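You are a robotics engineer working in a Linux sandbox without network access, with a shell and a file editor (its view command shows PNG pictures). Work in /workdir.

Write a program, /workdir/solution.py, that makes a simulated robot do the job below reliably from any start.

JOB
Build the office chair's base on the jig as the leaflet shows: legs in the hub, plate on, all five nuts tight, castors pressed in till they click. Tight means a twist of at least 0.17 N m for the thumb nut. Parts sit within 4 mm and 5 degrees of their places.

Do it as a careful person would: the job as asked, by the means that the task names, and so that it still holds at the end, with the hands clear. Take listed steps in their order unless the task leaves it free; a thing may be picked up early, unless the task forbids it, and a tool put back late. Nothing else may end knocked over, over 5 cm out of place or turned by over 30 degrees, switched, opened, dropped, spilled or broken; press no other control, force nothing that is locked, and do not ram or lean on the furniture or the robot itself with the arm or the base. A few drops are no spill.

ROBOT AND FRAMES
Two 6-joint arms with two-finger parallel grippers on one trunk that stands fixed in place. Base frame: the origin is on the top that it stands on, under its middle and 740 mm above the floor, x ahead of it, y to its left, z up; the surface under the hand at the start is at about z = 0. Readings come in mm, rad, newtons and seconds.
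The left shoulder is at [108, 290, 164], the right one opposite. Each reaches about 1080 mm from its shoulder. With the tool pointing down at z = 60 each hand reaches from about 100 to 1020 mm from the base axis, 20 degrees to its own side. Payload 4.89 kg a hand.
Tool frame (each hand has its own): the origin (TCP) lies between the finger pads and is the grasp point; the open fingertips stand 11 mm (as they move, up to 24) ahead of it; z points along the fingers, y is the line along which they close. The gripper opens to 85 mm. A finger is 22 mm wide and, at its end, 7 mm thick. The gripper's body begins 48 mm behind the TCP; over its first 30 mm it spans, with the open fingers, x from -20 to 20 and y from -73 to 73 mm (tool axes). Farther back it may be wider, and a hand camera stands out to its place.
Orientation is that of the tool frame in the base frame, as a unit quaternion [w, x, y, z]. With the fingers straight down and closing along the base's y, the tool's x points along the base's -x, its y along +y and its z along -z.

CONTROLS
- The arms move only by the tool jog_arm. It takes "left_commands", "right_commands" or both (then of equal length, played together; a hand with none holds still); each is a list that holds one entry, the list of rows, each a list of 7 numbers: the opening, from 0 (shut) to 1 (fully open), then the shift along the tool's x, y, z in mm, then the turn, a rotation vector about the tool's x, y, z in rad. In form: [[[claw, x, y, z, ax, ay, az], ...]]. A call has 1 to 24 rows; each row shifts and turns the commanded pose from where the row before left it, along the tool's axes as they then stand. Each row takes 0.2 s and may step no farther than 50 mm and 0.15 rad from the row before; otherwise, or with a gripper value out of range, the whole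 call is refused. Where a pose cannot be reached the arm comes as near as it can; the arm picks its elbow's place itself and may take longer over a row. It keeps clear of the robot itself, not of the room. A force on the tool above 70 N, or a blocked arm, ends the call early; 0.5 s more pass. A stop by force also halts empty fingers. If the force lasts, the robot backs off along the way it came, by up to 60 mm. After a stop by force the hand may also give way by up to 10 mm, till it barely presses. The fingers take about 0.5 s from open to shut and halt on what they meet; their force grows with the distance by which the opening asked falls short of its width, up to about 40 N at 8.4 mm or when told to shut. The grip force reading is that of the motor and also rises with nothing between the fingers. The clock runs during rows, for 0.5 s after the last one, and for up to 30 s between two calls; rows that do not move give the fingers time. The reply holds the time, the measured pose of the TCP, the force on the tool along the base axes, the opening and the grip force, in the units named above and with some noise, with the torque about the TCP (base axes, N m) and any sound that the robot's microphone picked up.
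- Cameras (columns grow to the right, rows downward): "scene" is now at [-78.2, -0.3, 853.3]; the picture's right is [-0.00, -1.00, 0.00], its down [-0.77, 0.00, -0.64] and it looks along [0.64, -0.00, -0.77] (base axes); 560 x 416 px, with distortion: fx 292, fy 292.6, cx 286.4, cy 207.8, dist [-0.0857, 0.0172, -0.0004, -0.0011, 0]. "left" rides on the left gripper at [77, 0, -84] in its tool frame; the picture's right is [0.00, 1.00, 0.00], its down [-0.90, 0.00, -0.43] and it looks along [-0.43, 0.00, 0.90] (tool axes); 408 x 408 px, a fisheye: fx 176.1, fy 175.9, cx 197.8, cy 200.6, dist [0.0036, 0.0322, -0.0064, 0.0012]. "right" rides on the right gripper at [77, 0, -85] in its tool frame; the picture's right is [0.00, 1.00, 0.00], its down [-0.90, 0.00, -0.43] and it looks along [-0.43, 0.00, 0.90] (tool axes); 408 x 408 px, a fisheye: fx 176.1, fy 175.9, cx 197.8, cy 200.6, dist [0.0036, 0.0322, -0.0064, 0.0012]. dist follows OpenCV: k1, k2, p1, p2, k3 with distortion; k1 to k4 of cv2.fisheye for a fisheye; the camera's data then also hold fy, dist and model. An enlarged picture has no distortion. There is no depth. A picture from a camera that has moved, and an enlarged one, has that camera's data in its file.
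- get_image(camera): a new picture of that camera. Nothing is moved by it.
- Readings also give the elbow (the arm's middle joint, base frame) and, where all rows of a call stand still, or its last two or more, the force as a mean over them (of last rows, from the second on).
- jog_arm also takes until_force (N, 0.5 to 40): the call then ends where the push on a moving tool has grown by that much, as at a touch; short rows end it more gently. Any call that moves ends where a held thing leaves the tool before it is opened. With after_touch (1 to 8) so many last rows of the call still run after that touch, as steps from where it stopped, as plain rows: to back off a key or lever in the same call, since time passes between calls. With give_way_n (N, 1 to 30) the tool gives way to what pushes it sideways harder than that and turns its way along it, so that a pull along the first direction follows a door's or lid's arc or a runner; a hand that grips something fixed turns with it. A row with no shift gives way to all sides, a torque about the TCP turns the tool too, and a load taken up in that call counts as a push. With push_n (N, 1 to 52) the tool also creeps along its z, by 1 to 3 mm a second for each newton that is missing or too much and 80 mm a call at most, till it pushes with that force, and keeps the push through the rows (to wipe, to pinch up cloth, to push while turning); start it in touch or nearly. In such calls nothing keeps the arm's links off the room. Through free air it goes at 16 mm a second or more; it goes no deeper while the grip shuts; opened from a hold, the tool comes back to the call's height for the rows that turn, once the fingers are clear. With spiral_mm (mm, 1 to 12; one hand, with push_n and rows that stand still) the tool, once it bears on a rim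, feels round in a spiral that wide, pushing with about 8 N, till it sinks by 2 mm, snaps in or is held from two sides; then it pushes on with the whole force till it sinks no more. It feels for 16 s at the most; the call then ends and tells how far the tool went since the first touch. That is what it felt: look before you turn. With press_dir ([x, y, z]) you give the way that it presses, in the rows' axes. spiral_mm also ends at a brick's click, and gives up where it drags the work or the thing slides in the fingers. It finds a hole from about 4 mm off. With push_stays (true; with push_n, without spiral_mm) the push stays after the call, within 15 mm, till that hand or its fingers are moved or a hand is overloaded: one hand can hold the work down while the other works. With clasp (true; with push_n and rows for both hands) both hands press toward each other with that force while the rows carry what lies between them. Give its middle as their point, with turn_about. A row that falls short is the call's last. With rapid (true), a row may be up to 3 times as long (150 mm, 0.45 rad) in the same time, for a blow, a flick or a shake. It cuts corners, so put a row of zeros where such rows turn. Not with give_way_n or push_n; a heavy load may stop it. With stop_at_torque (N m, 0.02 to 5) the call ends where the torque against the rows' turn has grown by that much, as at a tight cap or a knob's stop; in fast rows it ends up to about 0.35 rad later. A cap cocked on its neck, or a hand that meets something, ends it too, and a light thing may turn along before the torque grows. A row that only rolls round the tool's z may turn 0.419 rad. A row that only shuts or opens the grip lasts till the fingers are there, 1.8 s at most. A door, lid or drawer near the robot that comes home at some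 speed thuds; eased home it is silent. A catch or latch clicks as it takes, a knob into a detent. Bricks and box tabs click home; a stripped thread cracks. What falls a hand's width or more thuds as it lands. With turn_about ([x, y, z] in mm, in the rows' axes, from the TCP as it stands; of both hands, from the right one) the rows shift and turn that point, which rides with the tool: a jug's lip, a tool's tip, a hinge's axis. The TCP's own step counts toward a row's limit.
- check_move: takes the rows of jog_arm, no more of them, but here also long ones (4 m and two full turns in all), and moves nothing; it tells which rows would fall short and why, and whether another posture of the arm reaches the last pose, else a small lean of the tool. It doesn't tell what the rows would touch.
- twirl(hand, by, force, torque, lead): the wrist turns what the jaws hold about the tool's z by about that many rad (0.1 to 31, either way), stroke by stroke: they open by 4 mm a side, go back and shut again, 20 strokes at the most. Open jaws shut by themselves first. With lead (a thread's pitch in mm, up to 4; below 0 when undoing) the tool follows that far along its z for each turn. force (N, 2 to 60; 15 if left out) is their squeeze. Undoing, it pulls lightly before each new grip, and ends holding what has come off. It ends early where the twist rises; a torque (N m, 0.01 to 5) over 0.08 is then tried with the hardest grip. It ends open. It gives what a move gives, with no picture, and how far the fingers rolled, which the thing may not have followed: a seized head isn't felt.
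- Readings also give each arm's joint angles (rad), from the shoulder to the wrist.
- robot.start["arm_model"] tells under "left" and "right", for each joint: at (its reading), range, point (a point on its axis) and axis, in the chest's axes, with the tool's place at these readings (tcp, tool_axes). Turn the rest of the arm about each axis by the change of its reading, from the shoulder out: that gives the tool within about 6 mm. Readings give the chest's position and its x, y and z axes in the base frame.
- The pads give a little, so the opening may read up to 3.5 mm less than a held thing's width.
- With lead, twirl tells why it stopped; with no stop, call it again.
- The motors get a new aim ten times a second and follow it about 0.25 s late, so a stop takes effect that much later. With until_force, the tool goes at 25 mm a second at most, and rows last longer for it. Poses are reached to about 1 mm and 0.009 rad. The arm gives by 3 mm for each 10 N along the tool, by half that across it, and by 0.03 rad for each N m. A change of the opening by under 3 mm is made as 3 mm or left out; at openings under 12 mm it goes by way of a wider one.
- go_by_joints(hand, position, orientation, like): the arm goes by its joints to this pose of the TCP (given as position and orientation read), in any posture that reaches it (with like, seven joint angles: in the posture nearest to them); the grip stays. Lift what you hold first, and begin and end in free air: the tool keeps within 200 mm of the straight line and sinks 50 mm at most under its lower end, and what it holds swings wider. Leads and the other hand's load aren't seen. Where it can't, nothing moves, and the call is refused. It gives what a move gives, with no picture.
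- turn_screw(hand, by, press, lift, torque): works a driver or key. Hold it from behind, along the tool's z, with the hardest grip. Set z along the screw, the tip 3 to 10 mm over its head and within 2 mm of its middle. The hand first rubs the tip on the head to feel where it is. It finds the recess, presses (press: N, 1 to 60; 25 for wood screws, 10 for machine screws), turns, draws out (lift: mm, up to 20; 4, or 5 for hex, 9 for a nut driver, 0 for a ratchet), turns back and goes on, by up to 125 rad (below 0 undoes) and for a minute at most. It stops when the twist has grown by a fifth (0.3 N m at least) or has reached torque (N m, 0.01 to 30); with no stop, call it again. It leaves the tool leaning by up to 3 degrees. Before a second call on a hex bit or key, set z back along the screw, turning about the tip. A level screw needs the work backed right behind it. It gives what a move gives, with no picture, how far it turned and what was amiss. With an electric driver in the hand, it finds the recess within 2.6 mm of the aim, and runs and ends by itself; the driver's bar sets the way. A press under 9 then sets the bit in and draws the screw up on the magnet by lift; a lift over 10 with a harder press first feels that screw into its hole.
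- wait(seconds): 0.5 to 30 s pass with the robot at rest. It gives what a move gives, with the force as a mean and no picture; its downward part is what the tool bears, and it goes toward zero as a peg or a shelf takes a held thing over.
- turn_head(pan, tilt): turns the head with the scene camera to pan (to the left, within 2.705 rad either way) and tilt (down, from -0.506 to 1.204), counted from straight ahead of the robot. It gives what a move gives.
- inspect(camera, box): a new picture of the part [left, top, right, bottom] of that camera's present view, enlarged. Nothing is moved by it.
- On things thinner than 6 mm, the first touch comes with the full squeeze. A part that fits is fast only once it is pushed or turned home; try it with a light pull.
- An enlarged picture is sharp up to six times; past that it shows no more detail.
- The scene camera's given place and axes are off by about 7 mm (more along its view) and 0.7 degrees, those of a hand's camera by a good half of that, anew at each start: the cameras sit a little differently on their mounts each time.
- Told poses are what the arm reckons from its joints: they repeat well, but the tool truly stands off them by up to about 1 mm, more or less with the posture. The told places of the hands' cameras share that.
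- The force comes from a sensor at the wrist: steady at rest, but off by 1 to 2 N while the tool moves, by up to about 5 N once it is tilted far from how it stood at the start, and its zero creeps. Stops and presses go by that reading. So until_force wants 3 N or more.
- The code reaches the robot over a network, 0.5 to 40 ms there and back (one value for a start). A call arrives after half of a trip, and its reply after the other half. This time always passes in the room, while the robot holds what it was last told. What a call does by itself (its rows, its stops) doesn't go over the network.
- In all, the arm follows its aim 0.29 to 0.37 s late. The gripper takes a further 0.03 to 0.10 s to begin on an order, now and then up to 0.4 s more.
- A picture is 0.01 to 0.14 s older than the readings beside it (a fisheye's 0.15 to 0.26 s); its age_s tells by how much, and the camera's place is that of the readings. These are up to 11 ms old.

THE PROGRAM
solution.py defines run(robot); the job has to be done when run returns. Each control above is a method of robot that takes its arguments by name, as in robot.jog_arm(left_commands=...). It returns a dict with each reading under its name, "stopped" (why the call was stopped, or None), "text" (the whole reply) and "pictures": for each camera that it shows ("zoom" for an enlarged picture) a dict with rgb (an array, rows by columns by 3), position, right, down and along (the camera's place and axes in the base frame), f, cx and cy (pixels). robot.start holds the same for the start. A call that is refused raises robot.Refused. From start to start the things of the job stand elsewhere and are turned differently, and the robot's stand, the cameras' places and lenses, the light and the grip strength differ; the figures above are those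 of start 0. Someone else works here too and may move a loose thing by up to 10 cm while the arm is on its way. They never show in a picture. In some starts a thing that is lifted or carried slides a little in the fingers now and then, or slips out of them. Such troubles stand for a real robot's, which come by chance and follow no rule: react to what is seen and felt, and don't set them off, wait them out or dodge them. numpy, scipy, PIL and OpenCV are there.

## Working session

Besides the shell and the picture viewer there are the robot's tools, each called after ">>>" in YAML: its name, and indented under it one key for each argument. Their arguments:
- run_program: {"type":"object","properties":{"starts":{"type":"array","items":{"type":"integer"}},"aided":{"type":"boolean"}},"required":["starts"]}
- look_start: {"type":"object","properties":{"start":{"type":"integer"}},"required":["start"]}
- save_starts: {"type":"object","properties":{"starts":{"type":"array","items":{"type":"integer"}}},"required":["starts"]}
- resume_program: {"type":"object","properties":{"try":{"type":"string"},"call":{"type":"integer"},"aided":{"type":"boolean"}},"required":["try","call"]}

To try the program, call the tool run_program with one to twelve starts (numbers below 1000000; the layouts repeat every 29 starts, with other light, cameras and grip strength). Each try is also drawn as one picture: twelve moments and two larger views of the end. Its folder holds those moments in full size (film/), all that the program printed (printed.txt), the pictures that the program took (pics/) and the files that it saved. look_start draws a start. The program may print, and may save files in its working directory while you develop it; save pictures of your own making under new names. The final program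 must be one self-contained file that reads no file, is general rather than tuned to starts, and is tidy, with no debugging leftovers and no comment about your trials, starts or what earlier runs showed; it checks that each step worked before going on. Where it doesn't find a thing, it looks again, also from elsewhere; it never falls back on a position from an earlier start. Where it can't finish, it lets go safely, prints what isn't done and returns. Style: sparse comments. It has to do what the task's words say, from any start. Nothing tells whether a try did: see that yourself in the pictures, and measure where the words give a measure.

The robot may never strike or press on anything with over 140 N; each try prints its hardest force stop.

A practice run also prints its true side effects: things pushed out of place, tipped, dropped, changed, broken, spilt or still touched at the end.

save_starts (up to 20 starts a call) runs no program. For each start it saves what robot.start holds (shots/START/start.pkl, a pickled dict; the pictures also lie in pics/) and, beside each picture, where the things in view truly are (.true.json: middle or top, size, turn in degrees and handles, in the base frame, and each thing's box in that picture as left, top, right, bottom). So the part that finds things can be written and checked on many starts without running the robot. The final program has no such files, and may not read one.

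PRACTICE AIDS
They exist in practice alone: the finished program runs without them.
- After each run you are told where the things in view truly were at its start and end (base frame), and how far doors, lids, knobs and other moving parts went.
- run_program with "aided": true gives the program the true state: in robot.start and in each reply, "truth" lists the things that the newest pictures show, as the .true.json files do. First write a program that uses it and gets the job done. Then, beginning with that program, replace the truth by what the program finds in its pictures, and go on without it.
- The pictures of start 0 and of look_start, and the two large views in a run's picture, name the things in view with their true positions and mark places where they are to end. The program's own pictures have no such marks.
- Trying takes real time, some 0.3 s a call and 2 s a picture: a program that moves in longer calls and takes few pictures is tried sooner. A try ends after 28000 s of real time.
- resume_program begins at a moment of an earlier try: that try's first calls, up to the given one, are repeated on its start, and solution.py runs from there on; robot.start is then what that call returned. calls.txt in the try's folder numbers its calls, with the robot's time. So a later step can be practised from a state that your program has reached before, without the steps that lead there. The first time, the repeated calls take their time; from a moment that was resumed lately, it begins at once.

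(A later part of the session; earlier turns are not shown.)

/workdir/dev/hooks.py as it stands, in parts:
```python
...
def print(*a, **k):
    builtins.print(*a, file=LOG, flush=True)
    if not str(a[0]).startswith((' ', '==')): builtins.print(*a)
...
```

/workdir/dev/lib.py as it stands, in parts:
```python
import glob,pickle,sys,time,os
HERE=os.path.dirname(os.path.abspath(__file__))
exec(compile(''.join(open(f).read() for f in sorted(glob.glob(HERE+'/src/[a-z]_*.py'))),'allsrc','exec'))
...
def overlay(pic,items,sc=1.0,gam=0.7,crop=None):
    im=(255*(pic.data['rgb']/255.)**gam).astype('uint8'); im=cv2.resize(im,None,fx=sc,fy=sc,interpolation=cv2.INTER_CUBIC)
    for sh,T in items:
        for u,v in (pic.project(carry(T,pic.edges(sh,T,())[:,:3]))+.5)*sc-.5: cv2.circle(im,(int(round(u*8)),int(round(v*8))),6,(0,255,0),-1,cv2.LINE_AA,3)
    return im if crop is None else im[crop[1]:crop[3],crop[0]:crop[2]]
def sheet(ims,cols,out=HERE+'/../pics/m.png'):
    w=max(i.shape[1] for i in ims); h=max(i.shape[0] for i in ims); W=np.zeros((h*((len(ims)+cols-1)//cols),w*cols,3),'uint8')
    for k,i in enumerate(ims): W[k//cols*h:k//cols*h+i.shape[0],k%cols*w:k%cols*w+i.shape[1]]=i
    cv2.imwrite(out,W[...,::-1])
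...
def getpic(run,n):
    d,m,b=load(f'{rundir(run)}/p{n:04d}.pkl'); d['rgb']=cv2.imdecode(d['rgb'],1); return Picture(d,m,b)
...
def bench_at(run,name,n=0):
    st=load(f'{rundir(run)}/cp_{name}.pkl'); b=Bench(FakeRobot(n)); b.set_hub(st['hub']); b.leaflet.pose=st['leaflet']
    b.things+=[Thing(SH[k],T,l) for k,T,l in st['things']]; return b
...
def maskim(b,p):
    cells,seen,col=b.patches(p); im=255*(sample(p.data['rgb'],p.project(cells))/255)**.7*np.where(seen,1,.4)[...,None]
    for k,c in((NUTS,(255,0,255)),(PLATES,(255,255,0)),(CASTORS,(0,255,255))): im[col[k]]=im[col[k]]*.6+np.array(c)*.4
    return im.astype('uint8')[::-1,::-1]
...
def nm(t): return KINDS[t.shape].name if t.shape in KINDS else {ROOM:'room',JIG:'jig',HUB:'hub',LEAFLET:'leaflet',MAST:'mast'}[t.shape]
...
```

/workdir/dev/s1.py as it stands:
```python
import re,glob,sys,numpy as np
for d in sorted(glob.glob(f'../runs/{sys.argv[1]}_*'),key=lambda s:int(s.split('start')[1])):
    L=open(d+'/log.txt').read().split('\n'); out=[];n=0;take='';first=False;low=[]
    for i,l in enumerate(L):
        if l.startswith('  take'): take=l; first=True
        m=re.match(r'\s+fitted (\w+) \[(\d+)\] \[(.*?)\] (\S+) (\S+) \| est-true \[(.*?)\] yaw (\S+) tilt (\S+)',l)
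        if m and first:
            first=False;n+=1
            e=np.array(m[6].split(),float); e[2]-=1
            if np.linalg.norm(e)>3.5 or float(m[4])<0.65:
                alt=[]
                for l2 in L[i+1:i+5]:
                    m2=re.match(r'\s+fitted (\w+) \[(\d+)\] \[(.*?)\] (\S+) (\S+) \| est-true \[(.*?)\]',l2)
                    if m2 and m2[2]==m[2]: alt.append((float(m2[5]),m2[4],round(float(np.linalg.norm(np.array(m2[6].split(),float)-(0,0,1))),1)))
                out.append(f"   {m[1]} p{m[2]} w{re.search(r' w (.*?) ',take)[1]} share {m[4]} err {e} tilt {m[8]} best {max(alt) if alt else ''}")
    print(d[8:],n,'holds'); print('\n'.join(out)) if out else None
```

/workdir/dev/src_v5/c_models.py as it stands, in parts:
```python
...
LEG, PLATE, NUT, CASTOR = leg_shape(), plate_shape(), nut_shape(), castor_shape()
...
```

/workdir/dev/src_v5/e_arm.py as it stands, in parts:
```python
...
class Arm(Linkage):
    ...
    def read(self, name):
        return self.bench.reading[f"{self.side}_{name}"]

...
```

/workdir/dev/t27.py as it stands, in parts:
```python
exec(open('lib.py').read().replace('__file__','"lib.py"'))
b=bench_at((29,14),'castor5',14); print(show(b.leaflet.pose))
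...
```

```bash
cd /workdir/dev; sed -n '57,80p' lib.py; awk '/== thumb nut 5/,0' ../runs/029_start15/log.txt | cut -c1-200 | head -24; awk '/== castor 5/,0' ../runs/029_start2/log.txt | cut -c1-200 | head -12
```

```text
    out=[]
    for P in poses:
      for g in GRASPS[shape]:
        T=P@g.pose
        if 180-lean(T)>78: continue
        M=np.array([shift(z=up)@T@shift(z=-back) for back,up in ((0,0),(BACK,0),(0,BACK),(BACK/2,0),(0,BACK/2))])
        q,ok=arm.solve(M)
        if not ok.all(): continue
        out.append((arm.clearance(M,g.width+PLAY,things,most=20.).min(),M,g,q))
    out.sort(key=lambda o:-o[0]); print('  ',arm.side,len(out),'reachable')
    for c,M,g,q in out[:top]:
        res=[]
        for t in things:
            A=arm.balls(q); Hn=placed(M,hand_balls(g.width+PLAY))
            ga=gap(A.reshape(-1,4),[t]).reshape(A.shape[:2]); gh=gap(Hn.reshape(-1,4),[t]).reshape(Hn.shape[:2])
            if ga.min()<6: res.append((nm(t),'arm',round(ga.min()),tuple(map(int,np.unravel_index(ga.argmin(),ga.shape)))))
            if gh.min()<3: res.append((nm(t),'hand',round(gh.min()),tuple(map(int,np.unravel_index(gh.argmin(),gh.shape)))))
        print('     ',round(c,1),'w',g.width,'z',M[0][:3,2],'q',q[0],res)
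== thumb nut 5 call 429 t=1428.0 real 1367 missing [0, 0, 1, 0]
  look_at #429 [524.  474.5   0. ] 280
  look_at #431 [764.  474.7   0. ] 280
  look_at #433 [524.2 234.5   0. ] 280
  look_at #435 [764.2 234.7   0. ] 280
  look_at #438 [284.  474.2   0. ] 280
  look_at #441 [284.2 234.3   0. ] 280
  look_at #443 [524.4  -5.5   0. ] 280
    recognise thumb nut [448] -> [704.9 -99.7  33.9] ypr [-139.4    0.9 -177.9] 0.86 30 | est-true [ 0.2 -0.9  0.4] yaw -162.0 tilt 180 0.6s
  make_room #448 cost inf
    study nut [451, 453] [ 0.   0.4 -1.1  0.8 -0.4  0. ] 0.62 25 | est-true [ 0.3 -0.5 -0.7] yaw -162.0 tilt 180
    recognise thumb nut [451, 453] -> [704.8 -99.2  32.7] ypr [ 85.3   1.5 176.9] 0.62 25 | est-true [ 0.3 -0.5 -0.8] yaw -162.0 tilt 180 0.8s
thumb nut 5: there is no way to take a thumb nut to its seat
  make_room #453 cost inf
    study nut [456, 458] [-0.1  0.   0.2  0.4  0.3  0. ] 0.65 31 | est-true [ 0.1 -0.5 -0.5] yaw -162.0 tilt 180
    recognise thumb nut [456, 458] -> [704.6 -99.1  33.1] ypr [ -94.7   -1.6 -177.1] 0.64 30 | est-true [ 0.1 -0.5 -0.4] yaw -162.0 tilt 180 1.8s
thumb nut 5: there is no way to take a thumb nut to its seat
  make_room #458 cost inf
    study nut [461, 463] [ 0.1 -0.1 -0.1  1.  -0.3 -0.2] 0.57 19 | est-true [ 0.3 -0.6 -0.6] yaw -162.0 tilt 180
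    recognise thumb nut [461, 463] -> [704.7 -99.2  32.8] ypr [ -82.9   -2.8 -176.6] 0.58 18 | est-true [ 0.4 -0.6 -0.7] yaw -162.0 tilt 180 0.8s
thumb nut 5: there is no way to take a thumb nut to its seat
  make_room #463 cost inf
    study nut [466, 468] [ 0.1 -0.  -0.1 -0.1  0.6  0.4] 0.65 31 | est-true [ 0.3 -0.6 -0.6] yaw -162.0 tilt 180
    recognise thumb nut [466, 468] -> [704.7 -99.1  32.9] ypr [-139.5    0.8 -176. ] 0.66 31 | est-true [ 0.3 -0.6 -0.6] yaw -162.0 tilt 180 0.8s
== castor 5 call 616 t=1918.6 real 1804 missing [0, 0, 0, 0]
  make_room #616 cost inf
    study castor [620, 622] [ 0.6 -0.4 -2.4  0.  -0.2  0.2] 0.82 178 | est-true [-0.7  0.1 -0.2] yaw -2.0 tilt 45
    recognise castor [620, 622] -> [ 674.7 -556.7   18.4] ypr [-2.5 44.6 -0.1] 0.82 177 | est-true [-0.7  0.1 -0.2] yaw -2.0 tilt 45 11.1s
castor 5: there is no way to take a castor to its seat
  make_room #622 cost inf
    study castor [625, 627] [0.  0.4 0.2 0.3 0.  0. ] 0.80 171 | est-true [-0.7  0.5  0.1] yaw -2.0 tilt 45
    recognise castor [625, 627] -> [ 674.6 -556.1   19.5] ypr [-2.3 45.7  0.4] 0.81 171 | est-true [-0.8  0.6  0.4] yaw -2.0 tilt 45 5.9s
castor 5: there is no way to take a castor to its seat
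  make_room #627 cost inf
    study castor [630, 632] [ 0.1 -0.1 -0.1 -0.1 -1.1 -0.2] 0.83 185 | est-true [-0.8  0.5  0.3] yaw -2.0 tilt 45
    recognise castor [630, 632] -> [ 674.6 -556.2   19. ] ypr [-2.5 44.9  0.1] 0.83 182 | est-true [-0.8  0.5  0.3] yaw -2.0 tilt 45 6.5s
```

```bash
cd /workdir/dev; for s in 3 6 14 13; do echo "-- $s"; grep -A7 "held thing left the tool'" ../runs/029_start$s/log.txt | grep "#.*held thing\|recognise" | cut -c1-200; done; python3 s1.py 029 | cut -c1-200 | head -40
```

```text
-- 3
    #85 t=175.2 jog_arm {} p=[807.9, -182.2, 121.4] F=[0.9, -0.1, -0.2] w=0.0 g=38.1 ['stopped in row 9 (right hand): the held thing left the tool']
    recognise leg [90, 92] -> [ 470.6 -506.3   52.7] ypr [90.   9.5  0. ] 0.90 213 | est-true [0.5 0.9 1.1] yaw 90.0 tilt 10 18.1s
    #155 t=335.5 jog_arm {'until_force': 14} p=[630.9, -396.1, 85.7] F=[0.5, -0.4, -1.1] w=0.0 g=25.8 ['stopped in row 11 (right hand): the held thing left the tool']
    recognise leg [158] -> [ 630.8 -501.1   56.4] ypr [90.1 10.3 -2.2] 0.92 108 | est-true [0.9 0.7 2.8] yaw 90.0 tilt 10 9.2s
    recognise leg [161, 163] -> [ 630.8 -501.5   52.6] ypr [90.2  9.5  0.1] 0.91 215 | est-true [0.3 0.8 1.2] yaw 90.0 tilt 10 9.6s
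-- 6
    #107 t=219.2 jog_arm {'until_force': 14} p=[569.9, -426.8, 67.2] F=[-0.7, -0.1, -1.4] w=0.0 g=30.7 ['stopped in row 8 (right hand): the held thing left the tool']
    recognise leg [110] -> [ 574.2 -559.6   53.4] ypr [91.   9.8  2.5] 0.84 91 | est-true [0.2 0.4 1. ] yaw 91.0 tilt 10 5.7s
    recognise leg [113, 115] -> [ 573.5 -559.8   52.2] ypr [90.7  9.6 -0.3] 0.86 193 | est-true [0.7 0.4 0.4] yaw 91.0 tilt 10 15.3s
-- 14
    #165 t=333.9 jog_arm {} p=[659.9, -331.8, 100.8] F=[0.9, 0.2, -0.2] w=0.0 g=27.2 ['stopped in row 6 (right hand): the held thing left the tool']
    recognise leg [168] -> [ 676.5 -484.1   53. ] ypr [90.7  9.6  0.1] 0.92 109 | est-true [-0.3  0.   1.2] yaw 91.0 tilt 10 9.4s
    recognise leg [171, 173] -> [ 676.2 -484.3   51.7] ypr [90.7  9.4  1.4] 0.81 170 | est-true [-1.  -0.1  0.3] yaw 91.0 tilt 10 19.3s
    #547 t=1790.8 jog_arm {} p=[614.6, 478.8, 81.0] F=[0.3, 0.9, -1.1] w=29.1 g=3.9 ['stopped in row 6 (left hand): the held thing left the tool']
    recognise castor [556] -> [581.6 625.7  26.3] ypr [-4.1 -0.6 90.9] 0.92 100 | est-true [-0.7 -0.6  2.2] yaw -4.0 tilt 90 2.5s
    recognise castor [559, 561] -> [581.6 625.8  25.8] ypr [-4.2 -0.4 90.2] 0.84 147 | est-true [-0.8 -0.6  1.9] yaw -4.0 tilt 90 10.9s
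    #568 t=1837.6 jog_arm {} p=[594.0, 582.8, 111.9] F=[0.4, 0.8, -1.2] w=0.0 g=27.6 ['stopped in row 5 (left hand): the held thing left the tool']
    recognise castor [571] -> [578.6 491.8  64.1] ypr [  8.9  11.  179.8] 0.85 96 | est-true [-0.5 -0.8  1.6] yaw 9.0 tilt 169 2.3s
    recognise castor [574, 576] -> [578.7 492.3  63.3] ypr [  8.5  11.  179.9] 0.81 149 | est-true [-0.4 -0.4  0.8] yaw 9.0 tilt 169 8.9s
-- 13
    #535 t=1836.3 jog_arm {'until_force': 14} p=[635.2, 158.8, 76.0] F=[0.8, -0.5, -3.0] w=0.0 g=37.3 ['stopped in row 10 (left hand): the held thing left the tool']
    recognise castor [538] -> [590.5 187.   25. ] ypr [ 0.2  1.4 88.6] 0.81 74 | est-true [-0.4 -0.9  1. ] yaw 2.0 tilt 90 2.4s
    recognise castor [541, 543] -> [589.8 186.9  24.7] ypr [ 1.8  0.3 90.2] 0.84 157 | est-true [-0.6 -0.5  0.5] yaw 2.0 tilt 90 7.3s
029_start2 19 holds
   leg p138 w47.3 share 0.27 err [-1.6  1.5 22.3] tilt 5 best (72.0, '0.94', 1.0)
029_start3 21 holds
   nut p280 w24 share 0.80 err [ 1.8  1.1 -2.9] tilt 2 best 
   nut p343 w24 share 0.92 err [ 1.8 -0.3 -3. ] tilt 3 best 
   castor p513 w53.5 share 0.18 err [-25.9   6.2  -2.3] tilt 3 best (63.0, '0.88', 2.1)
   castor p564 w53.5 share 0.20 err [-3.1 -6.6 25.7] tilt 90 best (71.0, '0.85', 0.2)
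029_start6 22 holds
   leg p144 w47.3 share 0.31 err [ 0.9 -0.3 20. ] tilt 5 best (69.0, '0.79', 1.0)
   nut p351 w24 share 0.63 err [ 0.9 -1.   1.2] tilt 2 best (8.0, '0.91', 4.9)
   castor p669 w48.0 share 0.34 err [ 1.3 -0.2 11. ] tilt 1 best (49.0, '0.79', 1.4)
029_start7 21 holds
   leg p93 w45.4 share 0.61 err [0.6 1.  0.4] tilt 0 best (28.0, '0.59', 3.6)
   nut p283 w24 share 0.51 err [-0.3 -1.2 -0.9] tilt 1 best (3.0, '0.66', 1.6)
   nut p315 w24 share 0.58 err [-0.7 -1.7  0.4] tilt 4 best (-3.0, '0.89', 5.3)
   nut p395 w24 share 0.87 err [-1.5 -3.2 -3.1] tilt 1 best 
   castor p623 w57 share 0.19 err [ 15.  -12.1  -2.2] tilt 2 best (27.0, '0.60', 1.5)
   castor p662 w48.0 share 0.53 err [-1.2 -2.1  3.9] tilt 2 best (64.0, '0.85', 1.3)
029_start9 6 holds
029_start10 4 holds
029_start11 4 holds
029_start12 4 holds
029_start13 21 holds
029_start14 21 holds
   nut p220 w24 share 0.52 err [ 0.7 -0.7 -1.3] tilt 2 best (1.0, '0.80', 3.5)
   nut p369 w24 share 0.69 err [-2.3 -1.5  3.3] tilt 3 best 
029_start15 13 holds
   nut p339 w24 share 0.82 err [ 2.  -3.8 -3.4] tilt 2 best 
029_start16 19 holds
```

```bash
cd /workdir/dev; awk '/== leg 1/,/== clamp/' ../runs/029_start3/log.txt | grep "recognise leg\|look_at\|^==\|^leg\|take" | cut -c1-190
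```

```text
== leg 1 call 73 t=134.7 real 255 missing [0, 0, 0, 0]
    recognise leg [76, 79] -> [ 790.3 -506.2   53.9] ypr [90.   9.7  0. ] 0.87 193 | est-true [0.2 0.9 1.7] yaw 90.0 tilt 10 28.9s
  take #79 right leg at [ 790.2 -355.1   18.7] cost 0.1 w 47.3 g [112.   0.   1.] ypr [180.   0. 180.] to seat [665.   45.8  62. ] ypr [72.  0.  0.]
leg 1: the right arm was stopped: stopped in row 9 (right hand): the held thing left the tool; the commanded pose is now the measured one
  look_at #85 [ 807.9 -182.2    0. ] 300
    recognise leg [90, 92] -> [ 470.6 -506.3   52.7] ypr [90.   9.5  0. ] 0.90 213 | est-true [0.5 0.9 1.1] yaw 90.0 tilt 10 18.1s
  take #92 right leg at [ 470.5 -355.1   18.1] cost 0.5 w 47.3 g [109.9   0.    0.8] ypr [180.  10. 180.] to seat [665.   45.8  62. ] ypr [72.  0.  0.]
== leg 2 call 105 t=221.1 real 361 missing [1, 0, 0, 0]
    recognise leg [109] -> [ 786.6 -345.6   52.8] ypr [74.9  9.4  0.1] 0.95 111 | est-true [2.  1.4 1.5] yaw 75.0 tilt 10 11.8s
    recognise leg [110, 112] -> [ 550.3 -506.4   52.8] ypr [90.   9.5  0.1] 0.87 194 | est-true [0.3 0.9 1.3] yaw 90.0 tilt 10 15.4s
  take #112 right leg at [ 550.3 -355.1   18.3] cost 0.1 w 47.3 g [112.   0.   1.] ypr [180.   0. 180.] to seat [665.   45.8  62. ] ypr [144.   0.   0.]
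== leg 3 call 125 t=267.7 real 420 missing [0, 0, 0, 0]
    recognise leg [128, 130] -> [ 784.6 -346.4   54.9] ypr [74.5  9.8 -5.1] 0.76 170 | est-true [ 1.6 -0.   2.6] yaw 75.0 tilt 10 27.7s
  take #130 right leg at [ 824.5 -200.5   18.7] cost 0.1 w 47.3 g [112.   0.   1.] ypr [180.   0. 180.] to seat [665.   45.8  62. ] ypr [0. 0. 0.]
== leg 4 call 144 t=310.2 real 478 missing [0, 0, 0, 0]
    recognise leg [148, 150] -> [ 630.4 -506.3   53.1] ypr [90.1  9.6 -0.1] 0.91 218 | est-true [0.2 0.9 1.2] yaw 90.0 tilt 10 18.6s
  take #150 right leg at [ 630.2 -355.1   18.2] cost 2.1 w 47.3 g [112.   0.   1.] ypr [  0.   0. 180.] to seat [665.   45.8  62. ] ypr [-144.    0.    0.]
leg 4: the right hand has lost its load
  look_at #155 [ 630.9 -396.1    0. ] 300
    recognise leg [158] -> [ 630.8 -501.1   56.4] ypr [90.1 10.3 -2.2] 0.92 108 | est-true [0.9 0.7 2.8] yaw 90.0 tilt 10 9.2s
    recognise leg [161, 163] -> [ 630.8 -501.5   52.6] ypr [90.2  9.5  0.1] 0.91 215 | est-true [0.3 0.8 1.2] yaw 90.0 tilt 10 9.6s
  take #163 right leg at [ 630.3 -350.2   18.2] cost 2.5 w 47.3 g [109.9   0.    0.8] ypr [  0. -10. 180.] to seat [665.   45.8  62. ] ypr [-144.    0.    0.]
== leg 5 call 177 t=384.8 real 567 missing [0, 0, 0, 0]
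    recognise leg [181, 183] -> [ 710.4 -506.2   52.7] ypr [90.1  9.5  0.2] 0.91 216 | est-true [0.1 1.  1.2] yaw 90.0 tilt 10 7.2s
leg 5: there is no way to take a leg to its seat
    recognise leg [186, 188] -> [ 710.4 -506.3   52.8] ypr [90.1  9.5  0.2] 0.92 220 | est-true [0.2 1.  1.3] yaw 90.0 tilt 10 12.1s
  take #188 right leg at [ 710.2 -355.    18.3] cost 0.1 w 47.3 g [112.   0.   1.] ypr [180.   0. 180.] to seat [665.   45.8  62. ] ypr [-72.   0.   0.]
== clamp plate call 202 t=439.7 real 626 missing [0, 0, 0, 0]
```

```bash
cd /workdir/dev; awk '/== leg 1/,/== leg 2/' ../runs/029_start3/log.txt | cut -c1-190 | sed -n '8,16p'; ls ../runs/029_start3/p00[89]*; cat > t25.py <<'EOF'
exec(open('lib.py').read().replace('__file__','"lib.py"'))
ims=[]
for s,n in ((3,87),):
    b=bench_at((29,s),'leg1',s); p=getpic((29,s),n)
    ims+= [overlay(p,[],1.3), cv2.resize(maskim(b,p),None,fx=1.05,fy=1.05)]
    print([(nm(t),t.centre) for t in b.things if t.shape is LEG])
sheet(ims,2)
EOF
python3 t25.py
```

```text
    #85 t=175.2 jog_arm {} p=[807.9, -182.2, 121.4] F=[0.9, -0.1, -0.2] w=0.0 g=38.1 ['stopped in row 9 (right hand): the held thing left the tool']
leg 1: the right arm was stopped: stopped in row 9 (right hand): the held thing left the tool; the commanded pose is now the measured one
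  look_at #85 [ 807.9 -182.2    0. ] 300
    study leg [90, 92] [ 0.9 -0.1 -0.1 -0.4 -0.5 -0.3] 0.90 214 | est-true [0.5 0.9 1.1] yaw 90.0 tilt 10
    recognise leg [90, 92] -> [ 470.6 -506.3   52.7] ypr [90.   9.5  0. ] 0.90 213 | est-true [0.5 0.9 1.1] yaw 90.0 tilt 10 18.1s
  take #92 right leg at [ 470.5 -355.1   18.1] cost 0.5 w 47.3 g [109.9   0.    0.8] ypr [180.  10. 180.] to seat [665.   45.8  62. ] ypr [72.  0.  0.]
    glance leg [94] [-0.1  0.2  0.2  0.  -0.2 -0.1] 0.93 114 | est-true [0.3 1.2 1.3] yaw 90.0 tilt 10
   -> width 47.2
  insert #97 
../runs/029_start3/p0081.pkl
../runs/029_start3/p0087.pkl
../runs/029_start3/p0089.pkl
../runs/029_start3/p0090.pkl
../runs/029_start3/p0092.pkl
../runs/029_start3/p0094.pkl
[('leg', array([ 549.55, -354.91,   18.46])), ('leg', array([ 469.57, -354.91,   18.18])), ('leg', array([ 789.99, -354.78,   17.92])), ('leg', array([ 629.73, -354.93,   19.53])), ('leg', array([ 709.56, -350.53,   25.36]))]
```

```bash
cd /workdir/dev; wc -l src/*.py; cat src/f_bench.py
```

```text
   80 src/a_geometry.py
  103 src/b_shapes.py
  130 src/c_models.py
  198 src/d_vision.py
  288 src/e_arm.py
  225 src/f_bench.py
  110 src/g_grasps.py
  534 src/h_job.py
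 1668 total


# ---------------------------------------------------------------- finding things

def resting(shape, up):
    """The pose in which a shape lies on the plane z = 0 with this side up, its centre over the origin."""
    pose = frame((0, 0, 0), Rotation.align_vectors([[0, 0, 1]], [up])[0].as_matrix())
    x, y, _ = carry(pose, shape.centre)
    return shift(-x, -y, -carry(pose, shape.corners)[:, 2].min()) @ pose


def about(point, *turns):
    return [shift(*point) @ pose @ shift(*np.negative(point)) for pose in itertools.chain(*turns)]


@dataclass(eq=False)
class Kind:
    """How a kind of part is looked for. It may lie with any of ups on top, and is laid down with the first steady ones."""
    name: str
    shape: Shape
    count: int
    colour: str
    area: float
    bridge: int
    ups: list
    steady: int
    headings: range
    lookalikes: list
    span: float
    step: float
    distance: float


LEGS = Kind("leg", LEG, count=5, colour="dark", area=3500, bridge=4, span=48, step=6, distance=260,
            ups=[(-0.168, 0, 0.986), (0.04, 1, 0), (0.04, -1, 0), (0.09, 0, -1)], steady=1, headings=range(0, 360, 4),
            lookalikes=[shift(x) for x in range(-36, 37, 3)])
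PLATES = Kind("clamp plate", PLATE, count=1, colour="brass", area=3500, bridge=4, span=40, step=4, distance=220,
              ups=[(0, 0, 1)], steady=1, headings=range(0, 72, 6), lookalikes=[turn("z", angle) for angle in range(-36, 36)])
NUTS = Kind("thumb nut", NUT, count=5, colour="red", area=120, bridge=1, span=12, step=1.5, distance=170,
            ups=[(0, 0, 1), (0, 0, -1), (1, 0, 0)], steady=3, headings=range(0, 360, 15),
            lookalikes=[turn("z", angle) for angle in range(-20, 25, 5)])
CASTORS = Kind("castor", CASTOR, count=5, colour="dark", area=900, bridge=7, span=28, step=4, distance=200,
               ups=[(0, 1, 0), (0, -1, 0), *circle((0, 0, 0), "y", 1, np.arange(0, 360, 30))[1]], steady=2, headings=range(0, 360, 15),
               lookalikes=about(AXLE, (turn("y", angle) @ turn("z", flip) for angle in range(0, 360, 4) for flip in (0, 180))))
KINDS = {kind.shape: kind for kind in (LEGS, PLATES, NUTS, CASTORS)}
TABLE = np.array([(-470, 290), (-620, 645)])
CELL = 2.5
SURE = 0.48


class Bench:
    """The robot's latest readings, and where everything is."""

    def __init__(self, robot):
        self.robot, self.reading, self.heard = robot, robot.start, ""
        self.lenses = robot.start["pictures"]
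        self.arms = self.left, self.right = Arm(self, "left"), Arm(self, "right")
        self.room, self.jig, self.hub, self.leaflet = (Thing(shape, np.eye(4)) for shape in (ROOM, JIG, HUB, LEAFLET))
        self.things = [self.room, self.jig, self.hub, self.leaflet, Thing(MAST, np.eye(4))]

    def call(self, control, **arguments):
        try:
            reply = getattr(self.robot, control)(**arguments)
        except self.robot.Refused as refusal:
            raise Trouble(f"{control} was refused: {refusal}") from refusal
        self.reading = {**self.reading, **reply}
        self.heard += str(reply.get("heard", ""))
        return reply

    def body(self):
        return np.vstack([arm.body() for arm in self.arms])

    def loose(self, kind=None):
        return [thing for thing in self.things if thing.loose and (kind is None or thing.shape is kind.shape)]

    def missing(self, kind):
        return kind.count - sum(thing.shape is kind.shape for thing in self.things)

    def around(self, thing=None):
        """What may hide the thing."""
        return [other for other in self.things if other is not thing and other.shape not in (ROOM, MAST)]

    def set_hub(self, pose):
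        self.hub.pose = shift(*pose[:2, 3], HUB_TOP) @ turn("z", heading(pose))
        self.jig.pose = self.room.pose = self.hub.pose @ shift(z=-HUB_TOP)

    def find_jig(self):
        pictures = [Picture(data, np.eye(4), self.body()) for data in self.lenses.values()]
        for _ in range(3):
            guesses = search(JIG, [shift(690) @ turn("z", angle) for angle in range(-32, 33, 8)], pictures, 240, 12, count=6)
            guesses = [fit(JIG, pose, pictures, (20, 20, 0.1, 0.1, 0.1, 8), (20, 12, 8)).pose @ shift(z=HUB_TOP) for pose in guesses]
            found = [fit(HUB, pose, [picture], (15, 15, 0.1, 0.1, 0.1, 3), (16, 10, 6)) for pose in guesses for picture in pictures]
            pose, share, _ = likeliest(found)
            if share > 0.55:
                self.set_hub(pose)
                return self.find_leaflet(pictures)
            pictures = [Picture(self.call("inspect", camera="scene", box=[110, 60, 450, 320])["pictures"]["zoom"], np.eye(4), self.body())]
            pictures += [arm.picture() for arm in self.arms]
        raise Trouble("the jig was not found")

    def find_leaflet(self, pictures):
        poses = [self.jig.pose @ shift(-260) @ turn("z", angle) for angle in range(-24, 25, 3)]
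        pose = search(LEAFLET, poses, pictures, 200, 10)[0]
        self.leaflet.pose = fit(LEAFLET, pose, pictures, (10, 10, 0.1, 0.1, 0.1, 2), (14, 10, 7)).pose

    def calibrate(self, arm):
        """Finds how the hand's camera sits on its mount, from views of the hub from all round."""
        top, pictures = self.hub.pose[:3, 3], []
        views = [(0, 0, roll, aside) for roll, aside in ((0, 0), (100, 50), (170, -40), (-100, 50), (0, -70), (0, 70))]
        views += [(side, 30, 0, 0) for side in (90, 180, 270)]
        poses = []
        for side, tilt, roll, aside in views:
            options = np.array([shift(*top) @ turn("z", side) @ turn("y", tilt + more) @ turn("z", roll - side) @ DOWN @ shift(-77, aside, -back)
                                for more in (0, -15, 15) for back in (135, 180, 230)])
            poses += list(options[arm.clearance(options, 85, self.things) > 8][:1])
        if len(poses) < 4:
            raise Trouble(f"the {arm.side} camera cannot be brought over the hub")
        arm.claw, arm.mount, tops = 1.0, np.eye(4), []
        for pose in sorted(poses, key=lambda pose: arm.solve(pose[None])[0][0, 5]):
            arm.travel(pose)
            picture = arm.picture(self.hub.pose[:3, 3], 100)
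            guess = search(HUB, [self.hub.pose @ turn("z", angle) for angle in (-6, -3, 0, 3, 6)], [picture], 30, 3)[0]
            seen = fit(HUB, guess, [picture], (5, 5, 4, 0.1, 0.1, 3)).pose
            if not pictures:
                self.set_hub(seen)
            pictures.append(picture)
            tops.append(carry(inv(picture.told), seen[:3, 3]))

        def misses(numbers):
            seen = [carry(picture.told @ twist(numbers[:6]), top) for picture, top in zip(pictures, tops)]
            return np.r_[np.ravel(seen - np.r_[numbers[6:], HUB_TOP]), numbers[:3] / 4, np.degrees(numbers[3:6]) / 0.5]

        numbers = least_squares(misses, np.r_[np.zeros(6), top[:2]], loss="soft_l1").x
        for picture in pictures:
            picture.mount = twist(numbers[:6])
        pose = frame((*numbers[6:], HUB_TOP), self.hub.pose[:3, :3])
        pose, share, _ = fit(HUB, pose, pictures, (8, 8, 0.3, 0.05, 0.05, 2), (4, 2.5, 1.5, 0.8, 0.8),
                             pivot=pose, mount_slack=(4, 4, 4, 0.5, 0.5, 0.5))
        if share < 0.6:
            raise Trouble(f"the {arm.side} camera does not show the hub clearly")
        arm.mount = pictures[0].mount
        self.set_hub(pose)

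    def ground(self, points):
        """The height of what is fixed under each point."""
        heights = np.arange(0.0, 100)
        columns = np.c_[np.repeat(points[:, :2], len(heights), axis=0), np.tile(heights, len(points)), np.zeros(len(heights) * len(points))]
        inside = gap(columns, [thing for thing in self.things if not thing.loose and thing.shape is not LEAFLET], 1.0) <= 0
        return (inside.reshape(len(points), -1) * heights).max(1)

    def buried(self, shape, pose):
        """Whether much of a part would be inside what is fixed."""
        return np.mean(gap(placed(pose, shape.skin()), [thing for thing in self.things if not thing.loose], 1.0) < -5) > 0.2

    def recognise(self, kind, point, pictures, scenery):
        """The best fit of this kind of part near a point, in any way that it can lie."""
        grounds = self.ground(np.vstack([point, circle(point, "z", 0.7 * kind.shape.radius, np.arange(0, 360, 60))[0]]))
        rests = [resting(kind.shape, up) for up in kind.ups]
        poses = [shift(*point[:2], height) @ turn("z", angle) @ rest for height in np.unique(6 * np.round(grounds / 6))
                 for rest in rests for angle in kind.headings]
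        slack = (5, 5, 5, 5, 5, 10) if len(pictures) > 1 else (5, 5, 0.04 * kind.shape.radius, 4, 4, 10)
        found = [fit(kind.shape, pose, pictures, slack, kind.step * np.array([1.5, 1, 0.5, 0.25]), scenery)
                 for pose in search(kind.shape, poses, pictures, kind.span, kind.step, scenery, count=6)]
        best = likeliest(found).pose
        found += [fit(kind.shape, pose, pictures, slack, (2.5, 1.5, 1), scenery)
                  for pose in search(kind.shape, best @ np.array(kind.lookalikes), pictures, 1.5, 1.5, scenery)]
        return likeliest([each for each in found if not self.buried(kind.shape, each.pose)] + [Fit(best, 0.0, -np.inf)])

    def patches(self, picture):
        """A map of the table from one picture: its cells' places, which are in view, and their colours."""
        cells = box(*(np.arange(*ends, CELL) for ends in TABLE), [18]).reshape(len(np.arange(*TABLE[0], CELL)), -1, 3)
        cells = carry(self.jig.pose, cells)
        seen = unit(picture.eye - cells)[..., 2] > 0.55
        seen[seen] = picture.shows(cells[seen], [self.leaflet], skin=-12)
        seen = cv2.erode(seen.astype(np.uint8), np.ones((9, 9))) > 0
        image = sample(picture.smooth(1)[0], picture.project(cells)) ** 2 + 0.01
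        bare = seen & (norm(cells[..., :2] - self.hub.pose[:2, 3], axis=2) > 270)
        red, green, blue = np.moveaxis(image / np.median(image[bare if bare.sum() > 500 else ...].reshape(-1, 3), axis=0), -1, 0)
        colours = {"red": red > 1.55 * green, "brass": (green > 1.5 * blue) & (red < 1.5 * green) & (green < 1.15),
                   "dark": (green < 0.66) & (red < 1.25 * green) & (blue > 0.75 * green)}
        return cells, seen, {kind: seen & (cv2.morphologyEx((colours[kind.colour] & seen).astype(np.uint8), cv2.MORPH_CLOSE,
                                                            np.ones((kind.bridge,) * 2)) > 0) for kind in KINDS.values()}

    def survey(self, arm):
        """Brings the loose things up to date with what the hand's camera sees from where it is."""
        picture = arm.picture()
        cells, seen, colours = self.patches(picture)
        for thing in self.loose():
            near = seen & (norm(cells - thing.centre, axis=2) < 2 * thing.shape.radius)
            near[near] = thing.hides(cells[near], picture.eye, 1.5)
            near[near] = picture.shows(cells[near], self.around(thing))
            kind = KINDS[thing.shape]
            if thing is not arm.load and near.sum() * CELL ** 2 > kind.area and colours[kind][near].mean() < 0.5:
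                if fit(thing.shape, thing.pose, [picture], (2, 2, 1, 1, 1, 2), (4, 3), self.around(thing)).share < SURE:
                    self.things.remove(thing)
        for kind in KINDS.values():
            tried = []
            while self.missing(kind) and len(tried) < 6:
                point = self.blob(kind, picture, cells, colours[kind], tried)
                if point is None:
                    break
                pose, share, _ = self.recognise(kind, point, [arm.picture(point, kind.shape.radius + kind.span)], self.around())
                thing = Thing(kind.shape, pose, loose=True)
                if share > SURE and all(norm(thing.centre - other.centre) > 18 for other in self.around()):
                    self.things.append(thing)
                else:
                    tried.append(point)

    def blob(self, kind, picture, cells, mask, tried):
        """The middle of a patch of this kind's colour that nothing known accounts for."""
        mask = mask.copy()
        for thing in self.around():
            if thing.shape is HUB or thing.shape in KINDS and KINDS[thing.shape].colour == kind.colour:
                mask[mask] = ~thing.hides(cells[mask], picture.eye, -6)
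        for point in tried:
            mask &= norm(cells - point, axis=2) > 0.8 * kind.span
        mask = cv2.morphologyEx(mask.astype(np.uint8), cv2.MORPH_OPEN, np.ones((3, 3) if kind is NUTS else (5, 5)))
        count, labels, stats, _ = cv2.connectedComponentsWithStats(mask)
        if count == 1 or stats[1:, cv2.CC_STAT_AREA].max() * CELL ** 2 < kind.area:
            return None
        patch = cells[labels == 1 + np.argmax(stats[1:, cv2.CC_STAT_AREA])]
        point = patch[np.argmax(norm(patch - patch.mean(0), axis=1))]
        for reach in (1.8, 1.1, 0.9):
            point = patch[norm(patch - point, axis=1) < reach * kind.shape.radius].mean(0)
        return point
```

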